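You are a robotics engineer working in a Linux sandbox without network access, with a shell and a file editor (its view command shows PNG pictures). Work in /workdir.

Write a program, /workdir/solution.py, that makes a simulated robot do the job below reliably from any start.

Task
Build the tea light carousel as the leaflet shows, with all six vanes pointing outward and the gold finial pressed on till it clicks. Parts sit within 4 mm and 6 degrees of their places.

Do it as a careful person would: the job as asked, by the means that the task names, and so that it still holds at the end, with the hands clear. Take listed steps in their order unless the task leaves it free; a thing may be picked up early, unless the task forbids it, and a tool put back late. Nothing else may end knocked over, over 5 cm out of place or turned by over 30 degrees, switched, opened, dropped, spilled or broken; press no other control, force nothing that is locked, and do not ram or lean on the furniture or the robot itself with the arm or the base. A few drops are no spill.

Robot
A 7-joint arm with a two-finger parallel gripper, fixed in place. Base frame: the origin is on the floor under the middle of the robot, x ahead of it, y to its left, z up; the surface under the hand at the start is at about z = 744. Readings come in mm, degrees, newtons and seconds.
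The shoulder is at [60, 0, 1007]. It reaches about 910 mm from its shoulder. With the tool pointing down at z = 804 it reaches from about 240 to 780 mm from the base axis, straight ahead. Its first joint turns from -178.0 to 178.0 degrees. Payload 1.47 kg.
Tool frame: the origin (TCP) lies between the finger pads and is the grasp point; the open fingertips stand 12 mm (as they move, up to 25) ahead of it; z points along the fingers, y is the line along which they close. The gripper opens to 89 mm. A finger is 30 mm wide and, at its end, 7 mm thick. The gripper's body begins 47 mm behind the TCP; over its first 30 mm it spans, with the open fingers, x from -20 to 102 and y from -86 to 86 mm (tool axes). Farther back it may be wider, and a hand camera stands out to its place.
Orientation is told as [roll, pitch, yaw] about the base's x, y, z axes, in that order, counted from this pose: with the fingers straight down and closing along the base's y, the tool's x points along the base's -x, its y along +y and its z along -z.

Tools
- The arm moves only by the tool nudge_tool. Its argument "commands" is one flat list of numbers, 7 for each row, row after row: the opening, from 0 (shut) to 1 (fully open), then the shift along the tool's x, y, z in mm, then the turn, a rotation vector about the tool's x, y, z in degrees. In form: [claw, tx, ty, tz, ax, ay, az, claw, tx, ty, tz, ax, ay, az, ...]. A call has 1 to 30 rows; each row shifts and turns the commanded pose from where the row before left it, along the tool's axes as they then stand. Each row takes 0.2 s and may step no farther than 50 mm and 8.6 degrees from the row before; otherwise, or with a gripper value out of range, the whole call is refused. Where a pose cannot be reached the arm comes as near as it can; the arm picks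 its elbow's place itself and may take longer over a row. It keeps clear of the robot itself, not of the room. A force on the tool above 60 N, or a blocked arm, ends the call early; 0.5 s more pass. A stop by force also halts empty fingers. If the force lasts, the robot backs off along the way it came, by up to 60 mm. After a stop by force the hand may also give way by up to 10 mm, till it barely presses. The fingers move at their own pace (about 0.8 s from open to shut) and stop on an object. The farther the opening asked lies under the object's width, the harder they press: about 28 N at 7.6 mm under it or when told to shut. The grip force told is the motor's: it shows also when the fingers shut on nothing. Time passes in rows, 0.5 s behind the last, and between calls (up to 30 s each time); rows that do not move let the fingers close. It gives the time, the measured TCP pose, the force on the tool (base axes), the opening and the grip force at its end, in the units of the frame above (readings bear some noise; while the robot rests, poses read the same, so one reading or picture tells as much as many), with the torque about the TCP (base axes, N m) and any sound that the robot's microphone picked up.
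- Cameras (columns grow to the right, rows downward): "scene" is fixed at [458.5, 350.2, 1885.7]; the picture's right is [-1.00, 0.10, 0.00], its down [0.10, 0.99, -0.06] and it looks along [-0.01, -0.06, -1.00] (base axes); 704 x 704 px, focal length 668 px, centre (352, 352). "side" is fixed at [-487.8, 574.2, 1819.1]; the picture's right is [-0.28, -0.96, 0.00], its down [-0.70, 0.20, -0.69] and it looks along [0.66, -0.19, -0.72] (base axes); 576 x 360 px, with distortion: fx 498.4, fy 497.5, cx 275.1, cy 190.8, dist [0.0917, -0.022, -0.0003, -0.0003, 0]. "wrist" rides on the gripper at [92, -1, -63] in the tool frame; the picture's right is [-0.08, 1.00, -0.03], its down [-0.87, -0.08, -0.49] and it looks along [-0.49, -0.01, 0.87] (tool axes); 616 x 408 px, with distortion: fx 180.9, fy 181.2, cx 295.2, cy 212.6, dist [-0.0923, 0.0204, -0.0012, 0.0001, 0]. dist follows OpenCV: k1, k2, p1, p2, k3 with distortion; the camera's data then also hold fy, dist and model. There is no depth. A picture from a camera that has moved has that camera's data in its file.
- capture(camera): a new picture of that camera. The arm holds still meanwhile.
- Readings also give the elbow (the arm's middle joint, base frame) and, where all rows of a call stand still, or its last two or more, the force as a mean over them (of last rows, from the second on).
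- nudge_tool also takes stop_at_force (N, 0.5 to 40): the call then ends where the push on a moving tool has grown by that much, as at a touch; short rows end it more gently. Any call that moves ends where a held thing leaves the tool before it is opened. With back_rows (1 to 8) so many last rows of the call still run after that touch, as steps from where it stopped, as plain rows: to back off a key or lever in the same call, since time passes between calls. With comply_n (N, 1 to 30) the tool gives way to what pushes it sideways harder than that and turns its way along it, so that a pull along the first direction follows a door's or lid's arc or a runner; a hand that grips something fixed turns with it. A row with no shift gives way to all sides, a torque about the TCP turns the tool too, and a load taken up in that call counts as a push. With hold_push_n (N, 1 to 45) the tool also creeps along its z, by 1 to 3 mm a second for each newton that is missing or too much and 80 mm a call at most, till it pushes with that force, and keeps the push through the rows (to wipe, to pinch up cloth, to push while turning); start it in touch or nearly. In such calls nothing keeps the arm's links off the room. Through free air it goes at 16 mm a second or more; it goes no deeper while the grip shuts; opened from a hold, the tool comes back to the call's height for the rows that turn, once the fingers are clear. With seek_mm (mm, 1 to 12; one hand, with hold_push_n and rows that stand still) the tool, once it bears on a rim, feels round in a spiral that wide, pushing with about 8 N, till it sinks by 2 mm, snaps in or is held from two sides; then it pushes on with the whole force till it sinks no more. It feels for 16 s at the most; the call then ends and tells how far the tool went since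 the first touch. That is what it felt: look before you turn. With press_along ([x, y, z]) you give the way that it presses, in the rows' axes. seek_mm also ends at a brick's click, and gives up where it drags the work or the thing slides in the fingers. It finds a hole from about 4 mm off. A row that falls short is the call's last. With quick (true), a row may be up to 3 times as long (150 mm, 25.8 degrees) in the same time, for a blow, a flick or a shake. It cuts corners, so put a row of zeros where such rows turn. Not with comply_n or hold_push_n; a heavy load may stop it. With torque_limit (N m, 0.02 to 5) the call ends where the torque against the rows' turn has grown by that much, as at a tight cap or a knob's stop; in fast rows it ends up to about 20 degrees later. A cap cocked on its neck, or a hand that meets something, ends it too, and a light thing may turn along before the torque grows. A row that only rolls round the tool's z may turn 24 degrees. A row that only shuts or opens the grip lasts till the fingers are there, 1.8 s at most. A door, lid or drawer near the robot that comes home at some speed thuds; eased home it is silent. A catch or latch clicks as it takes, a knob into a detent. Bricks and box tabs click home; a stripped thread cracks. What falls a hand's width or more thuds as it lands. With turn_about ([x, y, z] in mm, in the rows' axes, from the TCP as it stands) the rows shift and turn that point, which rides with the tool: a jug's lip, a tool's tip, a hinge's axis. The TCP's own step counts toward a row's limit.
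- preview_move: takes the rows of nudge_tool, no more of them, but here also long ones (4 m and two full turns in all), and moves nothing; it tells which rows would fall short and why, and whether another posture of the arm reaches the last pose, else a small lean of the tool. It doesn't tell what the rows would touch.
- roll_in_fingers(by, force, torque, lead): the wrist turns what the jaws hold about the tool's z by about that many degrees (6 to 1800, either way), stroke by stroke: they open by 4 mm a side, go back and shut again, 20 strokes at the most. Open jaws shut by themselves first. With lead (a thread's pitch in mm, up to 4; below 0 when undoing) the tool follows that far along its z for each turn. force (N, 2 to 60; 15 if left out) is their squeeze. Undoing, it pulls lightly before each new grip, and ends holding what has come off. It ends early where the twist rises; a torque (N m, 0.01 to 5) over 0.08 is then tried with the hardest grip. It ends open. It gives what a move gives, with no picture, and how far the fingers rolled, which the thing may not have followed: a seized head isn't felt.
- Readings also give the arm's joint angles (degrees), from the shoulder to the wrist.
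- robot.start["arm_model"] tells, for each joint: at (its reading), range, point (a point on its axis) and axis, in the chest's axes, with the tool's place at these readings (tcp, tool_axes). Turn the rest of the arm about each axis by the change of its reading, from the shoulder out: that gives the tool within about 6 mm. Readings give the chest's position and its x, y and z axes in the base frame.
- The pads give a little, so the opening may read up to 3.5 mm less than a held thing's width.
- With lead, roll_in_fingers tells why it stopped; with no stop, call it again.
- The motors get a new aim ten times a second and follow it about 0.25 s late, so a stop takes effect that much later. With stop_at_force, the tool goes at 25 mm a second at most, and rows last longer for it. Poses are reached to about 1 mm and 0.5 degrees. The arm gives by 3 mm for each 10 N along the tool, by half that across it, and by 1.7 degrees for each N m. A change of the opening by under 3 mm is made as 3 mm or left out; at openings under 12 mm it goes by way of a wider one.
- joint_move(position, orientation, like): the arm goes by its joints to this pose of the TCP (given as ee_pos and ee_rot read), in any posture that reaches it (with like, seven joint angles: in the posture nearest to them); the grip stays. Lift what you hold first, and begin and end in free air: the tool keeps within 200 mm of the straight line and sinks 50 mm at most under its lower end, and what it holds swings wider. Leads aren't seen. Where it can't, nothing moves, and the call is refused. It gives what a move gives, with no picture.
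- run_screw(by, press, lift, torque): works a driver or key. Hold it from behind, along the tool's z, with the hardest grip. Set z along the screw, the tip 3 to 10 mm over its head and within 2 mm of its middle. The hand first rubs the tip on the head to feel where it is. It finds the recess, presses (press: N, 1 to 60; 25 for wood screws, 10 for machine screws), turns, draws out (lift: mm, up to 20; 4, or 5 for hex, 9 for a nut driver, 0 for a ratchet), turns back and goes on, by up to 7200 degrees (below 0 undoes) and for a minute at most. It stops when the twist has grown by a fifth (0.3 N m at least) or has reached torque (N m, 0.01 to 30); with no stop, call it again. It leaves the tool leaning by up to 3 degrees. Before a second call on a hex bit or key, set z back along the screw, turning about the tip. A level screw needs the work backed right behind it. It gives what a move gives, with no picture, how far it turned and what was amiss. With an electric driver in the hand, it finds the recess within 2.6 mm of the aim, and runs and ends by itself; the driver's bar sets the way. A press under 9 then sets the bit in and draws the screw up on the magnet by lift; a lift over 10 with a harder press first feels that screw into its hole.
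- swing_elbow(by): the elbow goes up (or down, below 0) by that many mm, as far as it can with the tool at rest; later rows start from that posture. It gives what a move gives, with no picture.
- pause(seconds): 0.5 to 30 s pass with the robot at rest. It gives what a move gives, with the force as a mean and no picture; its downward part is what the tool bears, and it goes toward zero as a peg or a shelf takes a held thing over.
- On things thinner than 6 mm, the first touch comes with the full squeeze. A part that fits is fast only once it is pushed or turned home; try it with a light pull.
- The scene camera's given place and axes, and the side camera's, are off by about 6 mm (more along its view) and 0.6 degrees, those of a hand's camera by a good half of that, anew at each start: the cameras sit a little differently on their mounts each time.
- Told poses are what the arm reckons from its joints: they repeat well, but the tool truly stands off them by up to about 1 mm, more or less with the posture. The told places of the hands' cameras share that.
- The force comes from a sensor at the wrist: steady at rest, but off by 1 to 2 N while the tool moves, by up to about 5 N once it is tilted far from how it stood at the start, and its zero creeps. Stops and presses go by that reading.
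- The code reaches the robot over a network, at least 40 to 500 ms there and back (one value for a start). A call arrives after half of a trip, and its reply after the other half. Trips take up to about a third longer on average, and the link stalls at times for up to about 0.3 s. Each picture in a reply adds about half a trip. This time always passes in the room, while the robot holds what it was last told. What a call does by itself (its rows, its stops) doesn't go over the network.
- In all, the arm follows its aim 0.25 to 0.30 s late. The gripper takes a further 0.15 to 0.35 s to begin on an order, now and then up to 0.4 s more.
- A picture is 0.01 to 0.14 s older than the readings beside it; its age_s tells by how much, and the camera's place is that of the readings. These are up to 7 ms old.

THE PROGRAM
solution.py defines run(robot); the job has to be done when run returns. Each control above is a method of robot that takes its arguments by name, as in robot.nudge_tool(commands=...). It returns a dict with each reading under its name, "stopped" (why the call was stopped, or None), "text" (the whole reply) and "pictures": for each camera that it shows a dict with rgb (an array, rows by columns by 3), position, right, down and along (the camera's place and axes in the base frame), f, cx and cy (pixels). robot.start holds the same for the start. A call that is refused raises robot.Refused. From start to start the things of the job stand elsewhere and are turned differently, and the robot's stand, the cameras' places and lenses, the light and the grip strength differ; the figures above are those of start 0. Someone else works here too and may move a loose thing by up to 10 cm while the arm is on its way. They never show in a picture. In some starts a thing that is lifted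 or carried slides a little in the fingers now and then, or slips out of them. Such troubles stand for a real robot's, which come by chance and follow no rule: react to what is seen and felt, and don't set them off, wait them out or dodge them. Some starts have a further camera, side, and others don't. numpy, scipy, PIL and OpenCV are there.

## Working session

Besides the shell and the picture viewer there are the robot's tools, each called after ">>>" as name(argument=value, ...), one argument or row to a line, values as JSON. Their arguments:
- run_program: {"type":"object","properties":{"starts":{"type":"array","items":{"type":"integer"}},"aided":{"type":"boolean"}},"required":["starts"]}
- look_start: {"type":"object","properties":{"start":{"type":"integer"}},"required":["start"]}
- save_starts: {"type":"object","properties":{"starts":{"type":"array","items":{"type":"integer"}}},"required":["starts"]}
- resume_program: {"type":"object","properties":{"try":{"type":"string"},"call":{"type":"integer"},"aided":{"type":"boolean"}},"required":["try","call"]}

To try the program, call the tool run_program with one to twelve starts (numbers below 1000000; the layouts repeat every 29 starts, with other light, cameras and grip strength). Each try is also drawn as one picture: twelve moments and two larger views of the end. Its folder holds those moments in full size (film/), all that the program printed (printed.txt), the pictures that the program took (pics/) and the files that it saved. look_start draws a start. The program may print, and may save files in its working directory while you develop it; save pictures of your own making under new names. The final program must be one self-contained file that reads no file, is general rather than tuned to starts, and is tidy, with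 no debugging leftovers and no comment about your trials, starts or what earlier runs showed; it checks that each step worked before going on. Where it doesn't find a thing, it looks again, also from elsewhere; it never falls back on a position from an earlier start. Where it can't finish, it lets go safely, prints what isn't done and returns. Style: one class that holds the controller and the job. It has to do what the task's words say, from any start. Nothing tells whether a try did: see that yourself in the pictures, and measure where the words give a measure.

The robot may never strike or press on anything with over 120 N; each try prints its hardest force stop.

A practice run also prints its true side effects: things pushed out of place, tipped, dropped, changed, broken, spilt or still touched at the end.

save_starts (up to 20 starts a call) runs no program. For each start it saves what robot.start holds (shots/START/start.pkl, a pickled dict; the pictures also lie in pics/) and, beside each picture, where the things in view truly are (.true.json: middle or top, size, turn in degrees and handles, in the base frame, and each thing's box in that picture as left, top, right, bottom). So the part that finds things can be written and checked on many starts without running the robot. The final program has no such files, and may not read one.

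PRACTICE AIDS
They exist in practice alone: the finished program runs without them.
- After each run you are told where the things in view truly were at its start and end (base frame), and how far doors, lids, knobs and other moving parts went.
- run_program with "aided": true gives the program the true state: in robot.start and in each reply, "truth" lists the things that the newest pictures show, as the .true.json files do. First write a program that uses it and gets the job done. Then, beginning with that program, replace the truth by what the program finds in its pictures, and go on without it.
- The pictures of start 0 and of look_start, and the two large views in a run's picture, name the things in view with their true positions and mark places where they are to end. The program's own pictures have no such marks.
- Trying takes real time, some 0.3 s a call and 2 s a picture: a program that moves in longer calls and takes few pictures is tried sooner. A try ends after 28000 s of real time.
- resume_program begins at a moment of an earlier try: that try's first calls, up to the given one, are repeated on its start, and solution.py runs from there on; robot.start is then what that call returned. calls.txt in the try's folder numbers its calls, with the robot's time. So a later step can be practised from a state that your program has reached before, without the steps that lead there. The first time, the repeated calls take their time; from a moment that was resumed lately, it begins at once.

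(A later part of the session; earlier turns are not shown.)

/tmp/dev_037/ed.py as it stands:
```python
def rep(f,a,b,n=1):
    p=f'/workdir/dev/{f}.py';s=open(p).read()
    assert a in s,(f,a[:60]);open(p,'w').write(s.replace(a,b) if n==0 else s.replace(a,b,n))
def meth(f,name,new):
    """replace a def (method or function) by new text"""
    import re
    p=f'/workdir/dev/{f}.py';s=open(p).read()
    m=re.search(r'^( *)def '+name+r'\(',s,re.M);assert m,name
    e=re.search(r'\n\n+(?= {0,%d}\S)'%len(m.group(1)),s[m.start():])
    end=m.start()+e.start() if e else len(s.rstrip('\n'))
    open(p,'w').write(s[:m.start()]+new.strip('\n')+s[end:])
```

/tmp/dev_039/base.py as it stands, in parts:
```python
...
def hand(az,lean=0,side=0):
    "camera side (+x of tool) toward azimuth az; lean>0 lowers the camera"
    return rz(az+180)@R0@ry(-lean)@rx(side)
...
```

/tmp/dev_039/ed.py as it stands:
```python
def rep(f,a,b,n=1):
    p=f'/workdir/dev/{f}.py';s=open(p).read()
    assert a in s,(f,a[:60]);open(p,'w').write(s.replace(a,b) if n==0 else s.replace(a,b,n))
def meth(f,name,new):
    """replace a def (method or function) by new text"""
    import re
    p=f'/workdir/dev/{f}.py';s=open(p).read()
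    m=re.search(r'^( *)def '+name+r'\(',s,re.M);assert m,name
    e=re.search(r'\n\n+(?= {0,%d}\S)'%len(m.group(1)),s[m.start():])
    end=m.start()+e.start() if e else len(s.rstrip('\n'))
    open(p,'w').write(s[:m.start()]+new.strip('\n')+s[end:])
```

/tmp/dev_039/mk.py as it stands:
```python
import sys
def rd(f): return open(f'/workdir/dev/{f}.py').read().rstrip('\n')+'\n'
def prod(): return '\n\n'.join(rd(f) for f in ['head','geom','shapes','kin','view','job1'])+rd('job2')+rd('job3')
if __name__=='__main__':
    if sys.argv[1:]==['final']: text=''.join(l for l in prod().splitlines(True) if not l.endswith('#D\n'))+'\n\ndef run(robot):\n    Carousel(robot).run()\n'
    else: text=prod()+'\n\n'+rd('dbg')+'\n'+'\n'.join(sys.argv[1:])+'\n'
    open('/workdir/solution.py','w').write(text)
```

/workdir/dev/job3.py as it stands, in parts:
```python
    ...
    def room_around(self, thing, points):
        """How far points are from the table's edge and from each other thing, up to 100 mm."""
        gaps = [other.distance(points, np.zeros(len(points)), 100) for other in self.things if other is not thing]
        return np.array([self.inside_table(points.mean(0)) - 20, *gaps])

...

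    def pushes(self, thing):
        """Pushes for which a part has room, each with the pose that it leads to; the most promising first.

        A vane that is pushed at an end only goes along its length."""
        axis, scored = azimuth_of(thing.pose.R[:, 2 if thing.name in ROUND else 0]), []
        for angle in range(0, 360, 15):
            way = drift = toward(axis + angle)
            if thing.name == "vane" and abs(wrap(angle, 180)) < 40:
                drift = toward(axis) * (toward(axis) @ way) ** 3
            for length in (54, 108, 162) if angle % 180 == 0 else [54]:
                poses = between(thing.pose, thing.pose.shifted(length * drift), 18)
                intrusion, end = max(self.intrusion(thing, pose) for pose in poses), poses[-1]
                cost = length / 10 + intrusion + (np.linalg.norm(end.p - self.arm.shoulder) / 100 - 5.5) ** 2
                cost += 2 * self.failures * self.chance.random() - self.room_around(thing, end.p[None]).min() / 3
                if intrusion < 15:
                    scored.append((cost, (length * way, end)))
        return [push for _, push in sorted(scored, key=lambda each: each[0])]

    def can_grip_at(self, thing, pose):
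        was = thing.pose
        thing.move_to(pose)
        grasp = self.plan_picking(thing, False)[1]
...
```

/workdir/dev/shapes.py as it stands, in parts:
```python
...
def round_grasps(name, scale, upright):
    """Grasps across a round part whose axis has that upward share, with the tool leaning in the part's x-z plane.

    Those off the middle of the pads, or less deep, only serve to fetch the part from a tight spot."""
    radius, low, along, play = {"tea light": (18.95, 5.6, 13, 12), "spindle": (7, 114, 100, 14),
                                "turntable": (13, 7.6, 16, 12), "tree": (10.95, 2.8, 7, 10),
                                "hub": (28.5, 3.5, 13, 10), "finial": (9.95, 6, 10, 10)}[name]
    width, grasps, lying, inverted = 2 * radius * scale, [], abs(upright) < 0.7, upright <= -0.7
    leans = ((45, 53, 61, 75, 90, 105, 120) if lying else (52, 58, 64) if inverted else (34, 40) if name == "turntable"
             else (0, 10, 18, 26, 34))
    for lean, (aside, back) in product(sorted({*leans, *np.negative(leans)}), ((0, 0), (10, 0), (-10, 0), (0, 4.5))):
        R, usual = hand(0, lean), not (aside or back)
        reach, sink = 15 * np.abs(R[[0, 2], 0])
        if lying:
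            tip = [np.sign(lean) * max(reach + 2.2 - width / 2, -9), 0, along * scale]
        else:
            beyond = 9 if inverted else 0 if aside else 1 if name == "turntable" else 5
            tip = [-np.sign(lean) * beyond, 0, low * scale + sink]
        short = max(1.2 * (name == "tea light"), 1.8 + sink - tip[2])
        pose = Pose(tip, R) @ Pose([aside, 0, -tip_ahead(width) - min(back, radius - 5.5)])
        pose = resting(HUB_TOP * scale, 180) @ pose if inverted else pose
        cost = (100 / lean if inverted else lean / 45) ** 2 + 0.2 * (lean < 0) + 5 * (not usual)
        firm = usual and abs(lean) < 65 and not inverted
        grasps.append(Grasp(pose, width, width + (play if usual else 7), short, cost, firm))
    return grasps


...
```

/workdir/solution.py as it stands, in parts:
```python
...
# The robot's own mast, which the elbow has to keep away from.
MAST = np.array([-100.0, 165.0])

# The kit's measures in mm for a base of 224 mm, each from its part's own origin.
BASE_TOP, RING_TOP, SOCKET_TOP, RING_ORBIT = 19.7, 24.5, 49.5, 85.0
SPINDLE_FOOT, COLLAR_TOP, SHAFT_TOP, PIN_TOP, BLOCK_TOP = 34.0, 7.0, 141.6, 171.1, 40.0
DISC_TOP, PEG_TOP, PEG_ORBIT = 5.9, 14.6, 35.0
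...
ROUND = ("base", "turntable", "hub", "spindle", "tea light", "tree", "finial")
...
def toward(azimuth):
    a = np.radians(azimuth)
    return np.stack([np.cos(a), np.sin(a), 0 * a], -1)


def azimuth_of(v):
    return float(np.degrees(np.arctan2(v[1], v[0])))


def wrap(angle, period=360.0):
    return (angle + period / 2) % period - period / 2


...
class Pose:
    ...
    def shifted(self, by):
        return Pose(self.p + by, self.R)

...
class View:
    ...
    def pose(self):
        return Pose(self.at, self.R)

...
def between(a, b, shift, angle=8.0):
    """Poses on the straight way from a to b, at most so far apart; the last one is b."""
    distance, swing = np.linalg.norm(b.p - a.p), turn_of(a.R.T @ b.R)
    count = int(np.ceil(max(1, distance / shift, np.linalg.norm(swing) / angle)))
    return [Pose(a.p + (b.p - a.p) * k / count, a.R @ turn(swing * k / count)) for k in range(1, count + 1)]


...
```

```bash
cd /workdir && python3 -c "
import cv2,numpy as np,glob
ims=[]
for n in ('000','002','025','026','347','518'):
    im=cv2.imread(f'runs/040_start24/pics/{n}_scene.png')[130:390,330:620]
    im=cv2.resize(im,None,fx=1.5,fy=1.5);cv2.putText(im,n,(5,20),0,0.7,(0,255,255),2);ims.append(im)
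cv2.imwrite('v/a.png',np.vstack([np.hstack(ims[:3]),np.hstack(ims[3:])]))
"; ls runs/040_start24/pics | grep png | sed -n 95,140p | tr '\n' ' '; sed -n 325,365p runs/040_start24/calls.txt | tr '\n' ';'; cat dev/tl.py
```

```text
335_wrist.png 339_wrist.png 347_scene.png 350_wrist.png 353_wrist.png 361_scene.png 364_wrist.png 367_wrist.png 376_scene.png 379_wrist.png 382_wrist.png 390_scene.png 393_wrist.png 396_wrist.png 404_scene.png 407_wrist.png 410_wrist.png 414_scene.png 417_wrist.png 420_wrist.png 424_scene.png 427_wrist.png 430_wrist.png 434_scene.png 437_wrist.png 440_wrist.png 444_scene.png 447_wrist.png 450_wrist.png 454_scene.png 457_wrist.png 460_wrist.png 468_scene.png 471_wrist.png 474_wrist.png 478_scene.png 481_wrist.png 484_wrist.png 488_scene.png 491_wrist.png 494_wrist.png 498_scene.png 501_wrist.png 504_wrist.png 508_scene.png 511_wrist.png 325 622.7 s capture;326 629.4 s nudge_tool;327 630.7 s nudge_tool;328 635.0 s nudge_tool;329 638.8 s nudge_tool;330 641.4 s nudge_tool;331 644.3 s joint_move;332 646.1 s joint_move;333 646.3 s capture;334 649.5 s joint_move;335 652.0 s joint_move;336 652.3 s capture;337 654.2 s nudge_tool;338 655.5 s nudge_tool;339 655.7 s capture;340 663.3 s nudge_tool;341 664.6 s nudge_tool;342 669.0 s nudge_tool;343 672.8 s nudge_tool;344 675.3 s nudge_tool;345 677.5 s joint_move;346 679.5 s joint_move;347 679.7 s capture;348 682.9 s joint_move;349 684.6 s joint_move;350 684.8 s capture;351 686.7 s nudge_tool;352 688.1 s nudge_tool;353 688.3 s capture;354 694.9 s nudge_tool;355 696.3 s nudge_tool;356 700.7 s nudge_tool;357 704.6 s nudge_tool;358 707.3 s nudge_tool;359 710.3 s joint_move;360 712.2 s joint_move;361 712.4 s capture;362 715.6 s joint_move;363 718.2 s joint_move;364 718.4 s capture;365 721.1 s nudge_tool;import sys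,pickle,json
sys.path.insert(0,'/workdir/dev')
from mont import mont
import mk
open('/tmp/prod.py','w').write(mk.prod());exec(compile(mk.prod(),'/tmp/prod.py','exec'))
np.set_printoptions(suppress=True,precision=2,linewidth=200)
def rect(v,o,a,b,ra,rb,k=4,grid=10,gain=1):
    A,Bb=np.meshgrid(np.arange(ra[0],ra[1],1/k),np.arange(rb[1],rb[0],-1/k))
    px=v.project(o+A[...,None]*a+Bb[...,None]*b).astype(np.float32)
    im=cv2.remap(v.rgb,px[...,0],px[...,1],cv2.INTER_CUBIC)
    im=(255*(np.clip(im,0,255)/255)**gain).astype(np.uint8)[:,:,::-1].copy()
    for x in range(int(np.ceil(ra[0]/grid))*grid,ra[1],grid):
        for y in range(int(np.ceil(rb[0]/grid))*grid,rb[1],grid):
            cv2.circle(im,(int((x-ra[0])*k),int((rb[1]-y)*k)),1,(255,255,0) if x and y else (255,0,255),-1)
    st=grid*int(np.ceil(35/(grid*k)))
    for x in range(int(np.ceil(ra[0]/st))*st,ra[1],st): cv2.putText(im,str(x),(int((x-ra[0])*k)-8,im.shape[0]-3),0,0.35,(0,255,255))
    for y in range(int(np.ceil(rb[0]/st))*st,rb[1],st): cv2.putText(im,str(y),(0,int((rb[1]-y)*k)+4),0,0.35,(0,255,255))
    return im
def V(d): return View(list(d['pictures'].values())[0])
import glob
exec(open('/workdir/dev/dbg.py').read())
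_mt=View.measure_tint;_tc={}
def _m(s):
    k=s.rgb[::50,::50].tobytes()
    if k not in _tc: _tc[k]=_mt(s)
    return _tc[k]*float(os.environ.get('TINT',1))
View.measure_tint=_m
class Run:
    def __init__(s,n):
        s.d=sorted(glob.glob('/workdir/runs/%03d_start%s'%(n if isinstance(n,tuple) else (n,'*'))))[-1];s.L={}
        with open(s.d+'/log.pkl','rb') as f:
            try:
                while 1: e=pickle.load(f);s.L[e['n']]=e
            except EOFError: pass
        s.start=pickle.load(open(s.d+'/start.pkl','rb'));s.n=0
        s.files=[f for f in sorted(glob.glob(s.d+'/pics/*.png'),key=lambda f:int(f.split('/')[-1].split('_')[0]))][-len(s.L):]
    def at(s,n,when='before',cls=None):
        e=s.L[n];j=(cls or Dbg)(s);j.restore(e[when]);s.n=n
        f=f"{s.d}/pics/{n:03d}_{e['cam']}.png"
        if not os.path.exists(f) or e['cam']=='scene' or np.abs(np.array(json.load(open(f[:-3]+'json'))['position'])-e['pic']['position']).max()>0.11: F=[x for x in sorted(glob.glob(s.d+'/pics/*_%s.png'%e['cam']),key=lambda f:int(f.split('/')[-1].split('_')[0]))];K=[k for k,x in s.L.items() if x['cam']==e['cam']];f=F[-len(K):][K.index(n)]
        v=View(dict(e['pic'],rgb=cv2.imread(f)[:,:,::-1]),j.tint);told=v.pose
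        v=v.moved(v.pose@U(e['before']['mounts'][e['cam']]));v.told=told;v.robot=[(gripper_shape(round(j.width)),j.tool)]
        return j,v
def overlay(v,items,c,half,size=460,gain=0.8):
    k=size/(2*half);c=np.array(c,float);M=np.array([[k,0,size/2-k*c[0]],[0,k,size/2-k*c[1]]])
    im=cv2.warpAffine(v.rgb,M,(size,size),flags=cv2.INTER_CUBIC);im=(255*(np.clip(im,0,255)/255)**gain).astype(np.uint8)[:,:,::-1].copy()
    for i,(sh,p) in enumerate(items):
        for q in (v.project(p(sh.edges[sh.seen_edges(p,v,items[:i]+items[i+1:]),0]))@M[:,:2].T+M[:,2]).round().astype(int):
            if (q>=0).all() and (q<size-1).all(): im[q[1],q[0]:q[0]+2]=(255,255,0)
    return im
def show(r,ns,size=400,cols=4,when='after',what=None,mm=None):
    R=Run(r);ims=[]
    for n in ns:
        j,v=R.at(n,when);items=[(t.kind.shape,j.tool@j.in_hand if t is j.held else t.pose) for t in j.things]+v.robot
        T=[t for t in j.things if t.name==what] if what else j.things
        if R.L[n]['cam']=='scene' and not what: c,half=v.size/2,v.size[0]/2
        else:
            pt=(j.tool@j.in_hand).p if j.held and not what else min(T,key=lambda t:np.linalg.norm(t.middle-j.tool([0,0,50]))).middle
            c,half=v.project(pt),min((mm or 55)*v.pixels_per_mm(pt),300)
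        im=overlay(v,items,c,half,size);cv2.putText(im,str(n),(3,14),0,0.5,(0,255,255));ims.append(im)
    cv2.imwrite('/workdir/v/a.png',mont(ims,min(cols,len(ims))))
COL=dict(table=(40,70,40),green=(0,255,0),red=(0,0,255),wood=(255,128,0),brown=(128,0,128),gold=(0,255,255),white=(255,255,255),grey=(90,90,90))
def lab(v): return np.array(list(COL.values()),np.uint8)[np.dstack([v.paints[k] for k in COL]).argmax(2)]
def built(j,upto,tt=0,hb=0,skip=None):
    base=j.the('base');out=azimuth_of(base.pose.p-j.arm.shoulder)
    for name in STEPS:
        for slot in j.free_slots(name):
            if name==upto and (skip is None or slot==skip): continue
            p=j.seat_pose(name,slot)
            if name in('turntable','hub'): p=Pose(p.p,rz(out+(tt if name=='turntable' else hb)))
            t=Thing(j.kinds[name],p);t.bearer,t.slot=j.the(STEPS[name].bearer),slot;j.things.append(t)
        if name==upto: break
def many(specs,size=400,cols=4):
    """specs: (run,start,n,what,mm[,when])"""
    ims=[]
    for r,st,n,what,mm,*w in specs:
        show((r,st),[n],size,what=what,mm=mm,when=w[0] if w else 'after');ims.append(cv2.imread('/workdir/v/a.png'))
    cv2.imwrite('/workdir/v/a.png',mont(ims,min(cols,len(ims))))
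def near(specs,size=380,cols=4):
    """specs: (run,start,n,name,mm[,when]): the thing of that name nearest the fingers"""
    ims=[]
    for r,s,n,name,mm,*w in specs:
        R=Run((r,s));j,v=R.at(n,w[0] if w else 'after');tool=U(R.L[n]['before']['tool']);v.robot=[(gripper_shape(round(R.L[n]['before']['width'])),tool)]
        if j.held: j.held.move_to(tool@j.in_hand)
        t=min(j.all(name),key=lambda t:np.linalg.norm(t.middle-tool([0,0,60]))) if name else None;pt=t.middle if t else tool([0,0,40])
        im=overlay(v,[(x.kind.shape,x.pose) for x in j.things]+v.robot,v.project(pt),min(mm*v.pixels_per_mm(pt),300),size);cv2.putText(im,f'{s} {n}',(3,14),0,0.5,(0,255,255));ims.append(im)
    cv2.imwrite('/workdir/v/a.png',mont(ims,min(cols,len(ims))))
```

View /workdir/v/a.png

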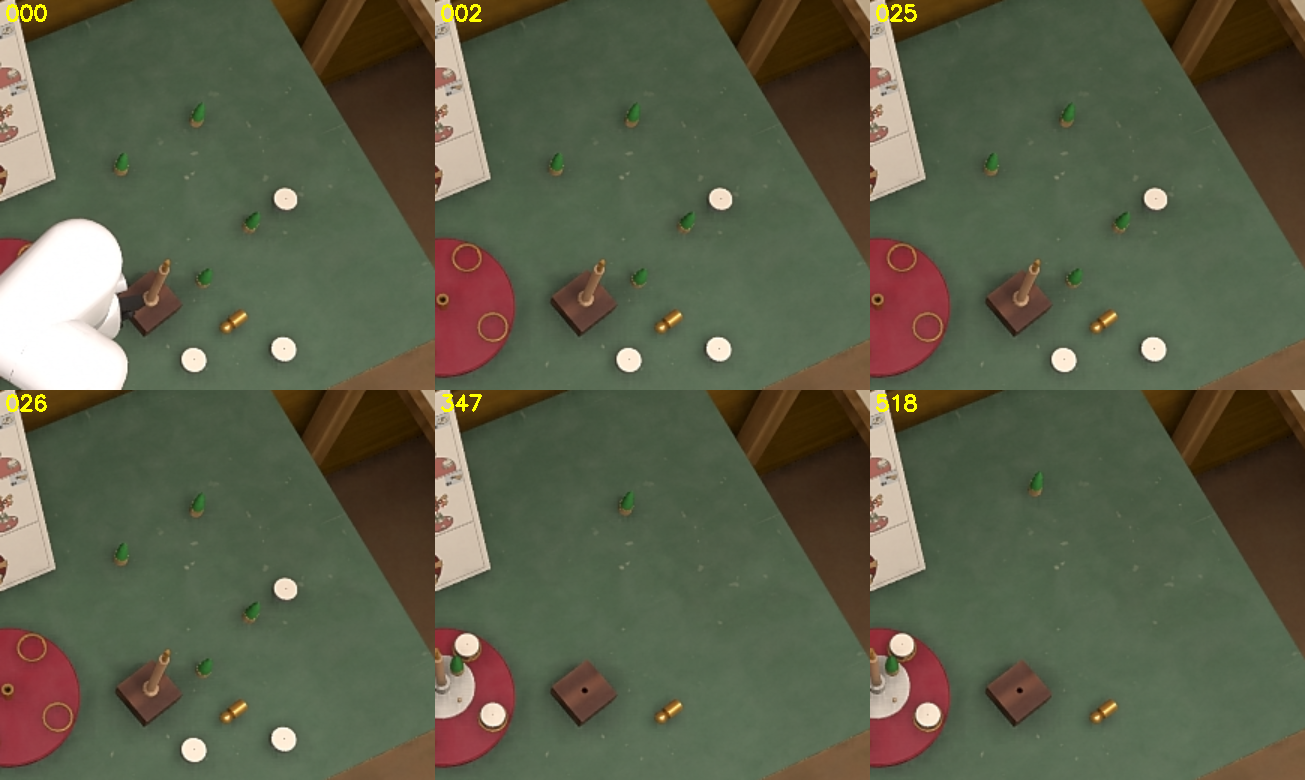

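>>> save_starts(
  starts=[24,53,82,111,140,169,198,227,256,285,49,50,51,52,54,55,56,57],
)

```text
shots/24: start.pkl, pics/000_scene.true.json, pics/000_wrist.true.json, pics/000_side.true.json
shots/53: start.pkl, pics/000_scene.true.json, pics/000_wrist.true.json, pics/000_side.true.json
shots/82: start.pkl, pics/000_scene.true.json, pics/000_wrist.true.json, pics/000_side.true.json
shots/111: start.pkl, pics/000_scene.true.json, pics/000_wrist.true.json, pics/000_side.true.json
shots/140: start.pkl, pics/000_scene.true.json, pics/000_wrist.true.json, pics/000_side.true.json
shots/169: start.pkl, pics/000_scene.true.json, pics/000_wrist.true.json, pics/000_side.true.json
shots/198: start.pkl, pics/000_scene.true.json, pics/000_wrist.true.json, pics/000_side.true.json
shots/227: start.pkl, pics/000_scene.true.json, pics/000_wrist.true.json, pics/000_side.true.json
shots/256: start.pkl, pics/000_scene.true.json, pics/000_wrist.true.json, pics/000_side.true.json
shots/285: start.pkl, pics/000_scene.true.json, pics/000_wrist.true.json, pics/000_side.true.json
shots/49: start.pkl, pics/000_scene.true.json, pics/000_wrist.true.json, pics/000_side.true.json
shots/50: start.pkl, pics/000_scene.true.json, pics/000_wrist.true.json, pics/000_side.true.json
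shots/51: start.pkl, pics/000_scene.true.json, pics/000_wrist.true.json, pics/000_side.true.json
shots/52: start.pkl, pics/000_scene.true.json, pics/000_wrist.true.json, pics/000_side.true.json
shots/54: start.pkl, pics/000_scene.true.json, pics/000_wrist.true.json, pics/000_side.true.json
shots/55: start.pkl, pics/000_scene.true.json, pics/000_wrist.true.json, pics/000_side.true.json
shots/56: start.pkl, pics/000_scene.true.json, pics/000_wrist.true.json, pics/000_side.true.json
shots/57: start.pkl, pics/000_scene.true.json, pics/000_wrist.true.json, pics/000_side.true.json
```

```bash
cd /workdir && ls shots | tr '\n' ' '; ls shots/24 shots/24/pics; python3 - <<'EOF'
import json,glob,numpy as np
rows=[]
for d in glob.glob('/workdir/shots/*'):
    s=int(d.split('/')[-1]);T={}
    for f in glob.glob(d+'/pics/*.true.json'):
        j=json.load(open(f))
        for t in (j if isinstance(j,list) else j.get('things',[])):
            p=t.get('middle') or t.get('top')
            if p: T[(t['name'],tuple(np.round(p)))]=p
    far=sorted(((np.hypot(p[0]-60,p[1]),n) for (n,_),p in T.items() if not any(k in n for k in('leaflet','rack','block','table'))),reverse=True)
    rows.append((s%29,s,[(round(a),b) for a,b in far[:3]],round(far[-1][0])))
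for r in sorted(rows):
    if r[0]>=20 or r[2][0][0]>790: print(r)
EOF
```

```text
0 1 10 100 101 102 103 104 105 11 111 12 13 14 140 15 16 169 17 18 19 198 2 227 24 256 285 29 3 30 31 32 33 34 35 36 37 38 39 4 40 41 42 43 44 45 46 47 48 49 5 50 51 52 53 54 55 56 57 6 7 8 82 87 88 89 9 90 91 92 93 94 95 96 97 98 99 shots/24:
pics
start.pkl

shots/24/pics:
000_scene.json
000_scene.png
000_scene.true.json
000_side.json
000_side.png
000_side.true.json
000_wrist.json
000_wrist.png
000_wrist.true.jsonTraceback (most recent call last):
  File "<stdin>", line 11, in <module>
IndexError: list index out of range
```

```bash
cd /workdir && head -c 900 shots/24/pics/000_scene.true.json
```

```text
{"time_s": 0.0, "things": [{"name": "carousel base", "centre": [585.0, -89.0, 766.0], "size": [216.0, 216.0, 48.0], "yaw": -89.0, "tilt": 0, "foot_top_z": [742.0, 790.0], "box": [288, 289, 352, 382]}, {"name": "tea light", "centre": [409.0, 58.0, 750.0], "size": [37.0, 37.0, 15.0], "yaw": 111.0, "tilt": 0, "foot_top_z": [742.0, 758.0], "box": [287, 420, 305, 437]}, {"name": "tea light", "centre": [420.0, -325.0, 750.0], "size": [37.0, 37.0, 15.0], "yaw": -28.0, "tilt": 0, "foot_top_z": [742.0, 758.0], "box": [450, 362, 468, 379]}, {"name": "tea light", "centre": [617.0, -553.0, 750.0], "size": [37.0, 37.0, 15.0], "yaw": -173.0, "tilt": 0, "foot_top_z": [742.0, 758.0], "box": [511, 255, 528, 272]}, {"name": "tea light", "centre": [395.0, -458.0, 750.0], "size": [37.0, 37.0, 15.0], "yaw": 138.0, "tilt": 0, "foot_top_z": [742.0, 758.0], "box": [509, 355, 528, 372]}, {"name": "carousel spind
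```

```bash
cd /workdir && python3 - <<'EOF'
import json,glob,numpy as np,collections
rows=[];K=collections.defaultdict(list)
for d in glob.glob('/workdir/shots/*'):
    s=int(d.split('/')[-1]);T={}
    for f in glob.glob(d+'/pics/*.true.json'):
        for t in json.load(open(f))['things']:
            p=t.get('centre')
            if p: T[(t['name'],tuple(np.round(p)))]=p
    far=sorted(((np.hypot(p[0]-60,p[1]),n) for (n,_),p in T.items()),reverse=True)
    for a,n in far: K[n].append(round(a))
    far=[f for f in far if 'leaflet' not in f[1]]
    rows.append((s%29,s,[(round(a),b[-5:]) for a,b in far[:3]],round(far[-1][0])))
for r in sorted(rows):
    if r[0]>=20 or r[2][0][0]>780: print(r)
for n,v in K.items(): print(n,len(v),sorted(v)[:3],sorted(v)[-8:])
EOF
```

```text
(1, 1, [(828, 'e hub'), (713, ' vane'), (676, 'light')], 306)
(1, 30, [(828, 'e hub'), (712, ' vane'), (676, 'light')], 306)
(1, 88, [(828, 'e hub'), (710, ' vane'), (676, 'light')], 306)
(3, 3, [(791, ' vane'), (745, ' vane'), (723, 'light')], 362)
(3, 32, [(794, ' vane'), (750, ' vane'), (723, 'light')], 362)
(3, 90, [(795, ' vane'), (748, ' vane'), (723, 'light')], 362)
(4, 4, [(782, ' vane'), (742, ' tree'), (728, 'light')], 360)
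(4, 33, [(781, ' vane'), (742, ' tree'), (728, 'light')], 360)
(4, 91, [(781, ' vane'), (742, ' tree'), (728, 'light')], 360)
(8, 8, [(783, ' vane'), (697, ' vane'), (679, ' vane')], 380)
(8, 95, [(781, ' vane'), (701, ' vane'), (678, ' vane')], 380)
(9, 9, [(824, ' tree'), (745, 'light'), (655, ' tree')], 287)
(9, 38, [(824, ' tree'), (745, 'light'), (655, ' tree')], 287)
(9, 96, [(824, ' tree'), (745, 'light'), (655, ' tree')], 287)
(13, 13, [(823, ' tree'), (724, ' vane'), (710, 'light')], 368)
(13, 42, [(823, ' tree'), (725, ' vane'), (710, 'light')], 368)
(13, 100, [(823, ' tree'), (721, ' vane'), (710, 'light')], 368)
(14, 14, [(783, ' tree'), (714, ' vane'), (674, 'light')], 277)
(14, 43, [(783, ' tree'), (719, ' vane'), (674, 'light')], 277)
(14, 101, [(783, ' tree'), (719, ' vane'), (674, 'light')], 277)
(19, 19, [(816, ' vane'), (773, ' vane'), (721, 'light')], 287)
(19, 48, [(811, ' vane'), (775, ' vane'), (721, 'light')], 287)
(20, 49, [(745, 'e hub'), (665, 'light'), (632, 'light')], 307)
(21, 50, [(761, ' vane'), (731, 'light'), (721, 'light')], 304)
(22, 51, [(787, ' tree'), (753, ' vane'), (742, ' vane')], 296)
(23, 52, [(756, ' vane'), (724, ' vane'), (651, ' tree')], 248)
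(24, 24, [(873, ' tree'), (785, 'light'), (764, ' tree')], 268)
(24, 53, [(873, ' tree'), (785, 'light'), (764, ' tree')], 268)
(24, 82, [(873, ' tree'), (785, 'light'), (764, ' tree')], 268)
(24, 111, [(873, ' tree'), (785, 'light'), (764, ' tree')], 268)
(24, 140, [(873, ' tree'), (785, 'light'), (764, ' tree')], 268)
(24, 169, [(873, ' tree'), (785, 'light'), (764, ' tree')], 268)
(24, 198, [(873, ' tree'), (785, 'light'), (764, ' tree')], 268)
(24, 227, [(873, ' tree'), (785, 'light'), (764, ' tree')], 268)
(24, 256, [(873, ' tree'), (785, 'light'), (764, ' tree')], 268)
(24, 285, [(873, ' tree'), (785, 'light'), (764, ' tree')], 268)
(25, 54, [(728, ' tree'), (661, ' vane'), (649, ' vane')], 225)
(26, 55, [(818, ' vane'), (779, ' tree'), (744, ' vane')], 353)
(27, 56, [(751, ' tree'), (710, 'light'), (698, 'light')], 326)
(28, 57, [(750, ' vane'), (693, ' tree'), (676, ' vane')], 307)
wooden vane 308 [322, 323, 325] [782, 783, 791, 794, 795, 811, 816, 818]
tea light 308 [198, 198, 198] [785, 785, 785, 785, 785, 785, 785, 785]
fir tree 308 [216, 216, 216] [873, 873, 873, 873, 873, 873, 873, 873]
carousel spindle 77 [377, 377, 377] [609, 609, 609, 619, 655, 686, 686, 686]
vane hub 77 [287, 287, 287] [728, 728, 728, 733, 745, 828, 828, 828]
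turntable 77 [227, 227, 227] [431, 431, 472, 472, 472, 497, 497, 497]
carousel base 77 [363, 363, 386] [569, 578, 589, 589, 589, 612, 612, 612]
```

```bash
cd /workdir && dev/x "
st=pickle.load(open('shots/24/start.pkl','rb'));A=Arm(st)
print(A.low,A.high,A.shoulder);print(A.links)
for z in (765,830,930):
  print('z',z)
  for lean in (0,-18,-34,-45,-55,-65,-75,-85,18,34,45,55,65,75,85):
    az=0 if lean<=0 else 180
    rs=np.arange(600,930,5);p=np.c_[rs*np.cos(-.5)+60,rs*np.sin(-.5),0*rs+z]
    R=hand(az-28.6,lean)
    q,a=A.solve(p,[R]*len(rs));ok=np.isfinite(a)
    print(' lean',lean,'z',R[:,2],'max',rs[ok].max() if ok.any() else None,q[ok][-1].round() if ok.any() else '',a[ok][-1].round(1) if ok.any() else '')
"
```

```text
[-175. -116. -175.   -3. -175.  -95. -175.] [175. 118. 175. 181. 175. 178. 175.] [  60.1    0.  1007. ]
[[  0.     0.     0.  ]
 [  0.01  -0.03 292.99]
 [ 52.49   0.08   0.02]
 [-77.46  -0.07 342.52]
 [  0.     0.     0.  ]
 [-76.    -0.04  97.  ]
 [  0.05  -0.06 149.8 ]]
z 765
 lean 0 z [ 0.  0. -1.] max 720 [-29.  72.  -0.  37.  -0.  71.  -0.] 5.9
 lean -18 z [ 0.27 -0.15 -0.95] max 790 [-29.  74.   0.  39.   0.  49.  -0.] 4.5
 lean -34 z [ 0.49 -0.27 -0.83] max 840 [-29.  79.   0.  37.   0.  30.  -0.] 5.4
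 lean -45 z [ 0.62 -0.34 -0.71] max 860 [-29.  83.   0.  38.   0.  14.  -0.] 4.8
 lean -55 z [ 0.72 -0.39 -0.57] max 860 [-40.  87.  21.  37. -63.   5.  40.] 5.8
 lean -65 z [ 0.8  -0.43 -0.42] max 840 [ -47.   85.   37.   41. -146.    7.  107.] 7.0
 lean -75 z [ 0.85 -0.46 -0.26] max None  
 lean -85 z [ 0.87 -0.48 -0.09] max None  
 lean 18 z [ 0.27 -0.15 -0.95] max 790 [-14.  82. -51.  36.  57.  58. 165.] 8.3
 lean 34 z [ 0.49 -0.27 -0.83] max 835 [-18.  79. -27.  41.  39.  31. 165.] 5.4
 lean 45 z [ 0.62 -0.34 -0.71] max 860 [-21.  84. -18.  36.  33.  17. 165.] 7.1
 lean 55 z [ 0.72 -0.39 -0.57] max 860 [-18.  86. -21.  37.  63.   5. 139.] 6.2
 lean 65 z [ 0.8  -0.43 -0.42] max 840 [-10.  84. -36.  41. 146.   7.  72.] 6.9
 lean 75 z [ 0.85 -0.46 -0.26] max None  
 lean 85 z [ 0.87 -0.48 -0.09] max 860 [-45.  87.  38.  43. 163.  28. -25.] 6.3
z 830
 lean 0 z [ 0.  0. -1.] max 715 [-29.  65.  -0.  39.  -0.  76.  -0.] 5.0
 lean -18 z [ 0.27 -0.15 -0.95] max 790 [-29.  68.   0.  39.   0.  55.  -0.] 4.7
 lean -34 z [ 0.49 -0.27 -0.83] max 845 [-29.  74.   0.  37.   0.  36.  -0.] 5.6
 lean -45 z [ 0.62 -0.34 -0.71] max 870 [-29.  77.   0.  37.   0.  21.  -0.] 5.5
 lean -55 z [ 0.72 -0.39 -0.57] max 880 [-29.  79.   0.  40.   0.   6.  -0.] 4.0
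 lean -65 z [ 0.8  -0.43 -0.42] max 865 [ -46.   83.   35.   37. -111.    5.   75.] 7.5
 lean -75 z [ 0.85 -0.46 -0.26] max None  
 lean -85 z [ 0.87 -0.48 -0.09] max None  
 lean 18 z [ 0.27 -0.15 -0.95] max 790 [-13.  77. -57.  36.  60.  65. 165.] 8.7
 lean 34 z [ 0.49 -0.27 -0.83] max 840 [-16.  75. -33.  40.  43.  38. 165.] 5.7
 lean 45 z [ 0.62 -0.34 -0.71] max 865 [-20.  76. -20.  41.  33.  21. 165.] 5.2
 lean 55 z [ 0.72 -0.39 -0.57] max 880 [-24.  80. -10.  38.  25.   7. 165.] 6.0
 lean 65 z [ 0.8  -0.43 -0.42] max 865 [-12.  83. -35.  37. 112.   5. 104.] 7.6
 lean 75 z [ 0.85 -0.46 -0.26] max None  
 lean 85 z [ 0.87 -0.48 -0.09] max None  
z 930
 lean 0 z [ 0.  0. -1.] max 695 [-29.  55.  -0.  40.  -0.  85.  -0.] 4.5
 lean -18 z [ 0.27 -0.15 -0.95] max 780 [-29.  61.   0.  36.   0.  65.  -0.] 6.4
 lean -34 z [ 0.49 -0.27 -0.83] max 840 [-29.  65.   0.  36.   0.  45.  -0.] 6.1
 lean -45 z [ 0.62 -0.34 -0.71] max 870 [-29.  68.   0.  38.   0.  29.  -0.] 4.9
 lean -55 z [ 0.72 -0.39 -0.57] max 890 [-29.  72.   0.  37.   0.  16.  -0.] 5.4
 lean -65 z [ 0.8  -0.43 -0.42] max 895 [-20.  76. -17.  36.  46.   5. -29.] 6.1
 lean -75 z [ 0.85 -0.46 -0.26] max 870 [ -48.   74.   40.   42. -141.    7.  103.] 6.8
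 lean -85 z [ 0.87 -0.48 -0.09] max None  
 lean 18 z [ 0.27 -0.15 -0.95] max 775 [-11.  68. -61.  38.  59.  73. 165.] 8.0
 lean 34 z [ 0.49 -0.27 -0.83] max 835 [-14.  68. -44.  39.  49.  49. 165.] 6.5
 lean 45 z [ 0.62 -0.34 -0.71] max 870 [-17.  72. -34.  36.  44.  34. 165.] 7.6
 lean 55 z [ 0.72 -0.39 -0.57] max 885 [-21.  70. -17.  41.  30.  16. 165.] 5.1
 lean 65 z [ 0.8  -0.43 -0.42] max 890 [-18.  75. -21.  38.  58.   5. 143.] 5.8
 lean 75 z [ 0.85 -0.46 -0.26] max 870 [-10.  74. -39.  41. 141.   6.  76.] 6.8
 lean 85 z [ 0.87 -0.48 -0.09] max None  
```

```bash
cd /workdir && cat > /tmp/e2.py <<'EOF'
exec(open('/workdir/dev/ed.py').read())
rep('shapes','''    Those off the middle of the pads, or less deep, only serve to fetch the part from a tight spot."""''',
'''    Those off the middle of the pads, less deep or leaning far only serve to fetch it from a tight or distant spot."""''')
rep('shapes','''    for lean, (aside, back) in product(sorted({*leans, *np.negative(leans)}), ((0, 0), (10, 0), (-10, 0), (0, 4.5))):
        R, usual = hand(0, lean), not (aside or back)
''','''    far = () if lying or inverted else (43, 49)
    leans = sorted({sign * lean for sign in (1, -1) for lean in leans + far})
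    for lean, (aside, back) in product(leans, ((0, 0), (10, 0), (-10, 0), (0, 4.5))):
        R, usual = hand(0, lean), not (aside or back)
''')
rep('shapes','''        firm = usual and abs(lean) < 65 and not inverted
''','''        firm = usual and abs(lean) < 65 and abs(lean) not in far and not inverted
''')
EOF
python3 /tmp/e2.py; grep -n "def round_grasps" -A34 dev/shapes.py; dev/x "
for s in (24,53,82,111,140,169,198,227,256,285):
  st=pickle.load(open(f'shots/{s}/start.pkl','rb'));A=Arm(st)
  T=json.load(open(f'shots/{s}/pics/000_scene.true.json'))['things']
  t=max((t for t in T if t['name']=='fir tree'),key=lambda t:np.hypot(*t['centre'][:2]));sc=T[0]['size'][0]/224
  P0=Pose([*t['centre'][:2],t['foot_top_z'][0]]);out=unit((P0.p-A.shoulder)*[1,1,0]);res=[]
  for g in round_grasps('tree',sc,1):
    if g.pose.R[2,2]>-0.75:
      for d in range(12,-20,-1):
        ps=[P0.shifted(d*out)@x.pose for x in Carousel.spins('tree',g)]
        a=A.solve([p.p for p in ps],[p.R for p in ps])[1]
        if np.isfinite(a).any(): break
      res.append(d)
  print(s,P0.p,round(sc,3),res)
"
```

```text
132:def round_grasps(name, scale, upright):
133-    """Grasps across a round part whose axis has that upward share, with the tool leaning in the part's x-z plane.
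134-
135-    Those off the middle of the pads, less deep or leaning far only serve to fetch it from a tight or distant spot."""
136-    radius, low, along, play = {"tea light": (18.95, 5.6, 13, 12), "spindle": (7, 114, 100, 14),
137-                                "turntable": (13, 7.6, 16, 12), "tree": (10.95, 2.8, 7, 10),
138-                                "hub": (28.5, 3.5, 13, 10), "finial": (9.95, 6, 10, 10)}[name]
139-    width, grasps, lying, inverted = 2 * radius * scale, [], abs(upright) < 0.7, upright <= -0.7
140-    leans = ((45, 53, 61, 75, 90, 105, 120) if lying else (52, 58, 64) if inverted else (34, 40) if name == "turntable"
141-             else (0, 10, 18, 26, 34))
142-    far = () if lying or inverted else (43, 49)
143-    leans = sorted({sign * lean for sign in (1, -1) for lean in leans + far})
144-    for lean, (aside, back) in product(leans, ((0, 0), (10, 0), (-10, 0), (0, 4.5))):
145-        R, usual = hand(0, lean), not (aside or back)
146-        reach, sink = 15 * np.abs(R[[0, 2], 0])
147-        if lying:
148-            tip = [np.sign(lean) * max(reach + 2.2 - width / 2, -9), 0, along * scale]
149-        else:
150-            beyond = 9 if inverted else 0 if aside else 1 if name == "turntable" else 5
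151-            tip = [-np.sign(lean) * beyond, 0, low * scale + sink]
152-        short = max(1.2 * (name == "tea light"), 1.8 + sink - tip[2])
153-        pose = Pose(tip, R) @ Pose([aside, 0, -tip_ahead(width) - min(back, radius - 5.5)])
154-        pose = resting(HUB_TOP * scale, 180) @ pose if inverted else pose
155-        cost = (100 / lean if inverted else lean / 45) ** 2 + 0.2 * (lean < 0) + 5 * (not usual)
156-        firm = usual and abs(lean) < 65 and abs(lean) not in far and not inverted
157-        grasps.append(Grasp(pose, width, width + (play if usual else 7), short, cost, firm))
158-    return grasps
159-
160-
161-def vane_grasps(shape):
162-    """Grasps on a vane's stem or peg that miss the rest of it.
163-
164-    The firm ones lie on the stem's flats, from above. From below, only those that lean far can turn the vane over."""
165-    stem, peg, blade = skin(shape.solids[:1], 1.0), skin(shape.solids[1:2], 1.0), skin(shape.solids[2:], 2.0)
166-    neck, grasps = blade[:, 0].min(), []
24 [ 793. -474.  742.] 0.964 [9, 9, 12, 12, -1, -2, 10, 3, -1, 10, -3, 2, 8, 12, 8, 12]
53 [ 793. -474.  742.] 0.964 [9, 9, 12, 12, -1, -2, 10, 3, -2, 10, -3, 2, 8, 12, 8, 12]
82 [ 793. -474.  742.] 0.964 [9, 9, 12, 12, -1, -2, 10, 3, -2, 10, -3, 2, 8, 12, 8, 12]
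111 [ 793. -474.  742.] 0.964 [9, 9, 12, 12, -1, -2, 10, 3, -1, 10, -3, 2, 8, 12, 8, 12]
140 [ 793. -474.  742.] 0.964 [9, 9, 12, 12, -1, -2, 10, 3, -2, 9, -3, 2, 8, 12, 8, 12]
169 [ 793. -474.  742.] 0.964 [9, 9, 12, 12, -1, -2, 10, 3, -1, 10, -3, 2, 8, 12, 8, 12]
198 [ 793. -474.  742.] 0.964 [8, 8, 12, 12, -1, -2, 10, 3, -2, 9, -3, 2, 8, 12, 8, 12]
227 [ 793. -474.  742.] 0.964 [9, 9, 12, 12, -1, -2, 10, 3, -2, 10, -3, 2, 8, 12, 8, 12]
256 [ 793. -474.  742.] 0.964 [9, 9, 12, 12, -1, -2, 10, 3, -1, 10, -3, 2, 8, 12, 8, 12]
285 [ 793. -474.  742.] 0.964 [9, 9, 12, 12, -1, -2, 10, 3, -2, 10, -3, 2, 8, 12, 8, 12]
```

```bash
cd /workdir && cat > /tmp/e3.py <<'EOF'
exec(open('/workdir/dev/ed.py').read())
meth('job3','pushes','''
    def pushes(self, thing):
        """Pushes for which a part has room, each with the pose that it leads to; the most promising first.

        None leads out toward the end of the reach. A vane that is pushed at an end only goes along its length."""
        axis, scored = azimuth_of(thing.pose.R[:, 2 if thing.name in ROUND else 0]), []
        farthest = max(np.linalg.norm(thing.pose.p - self.arm.shoulder) - 5, EASY_REACH)
        for angle in range(0, 360, 15):
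            way = drift = toward(axis + angle)
            if thing.name == "vane" and abs(wrap(angle, 180)) < 40:
                drift = toward(axis) * (toward(axis) @ way) ** 3
            for length in (54, 108, 162) if angle % 180 == 0 else [54]:
                poses = between(thing.pose, thing.pose.shifted(length * drift), 18)
                intrusion, end = max(self.intrusion(thing, pose) for pose in poses), poses[-1]
                distance = np.linalg.norm(end.p - self.arm.shoulder)
                cost = length / 10 + intrusion + (distance / 100 - 5.5) ** 2
                cost += 2 * self.failures * self.chance.random() - self.room_around(thing, end.p[None]).min() / 3
                if intrusion < 15 and distance < farthest:
                    scored.append((cost, (length * way, end)))
        return [push for _, push in sorted(scored, key=lambda each: each[0])]
''')
rep('head','''MAST = np.array([-100.0, 165.0])
''','''MAST = np.array([-100.0, 165.0])

# Up to this distance from the shoulder the hand can still come at a thing in several ways.
EASY_REACH = 830.0
''')
EOF
python3 /tmp/e3.py; git diff --no-index /tmp/dev_039/job3.py dev/job3.py | grep -c '^[+-]'; python3 dev/mk.py && python3 -m py_compile solution.py
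```

```text
0bash: git: command not found
```

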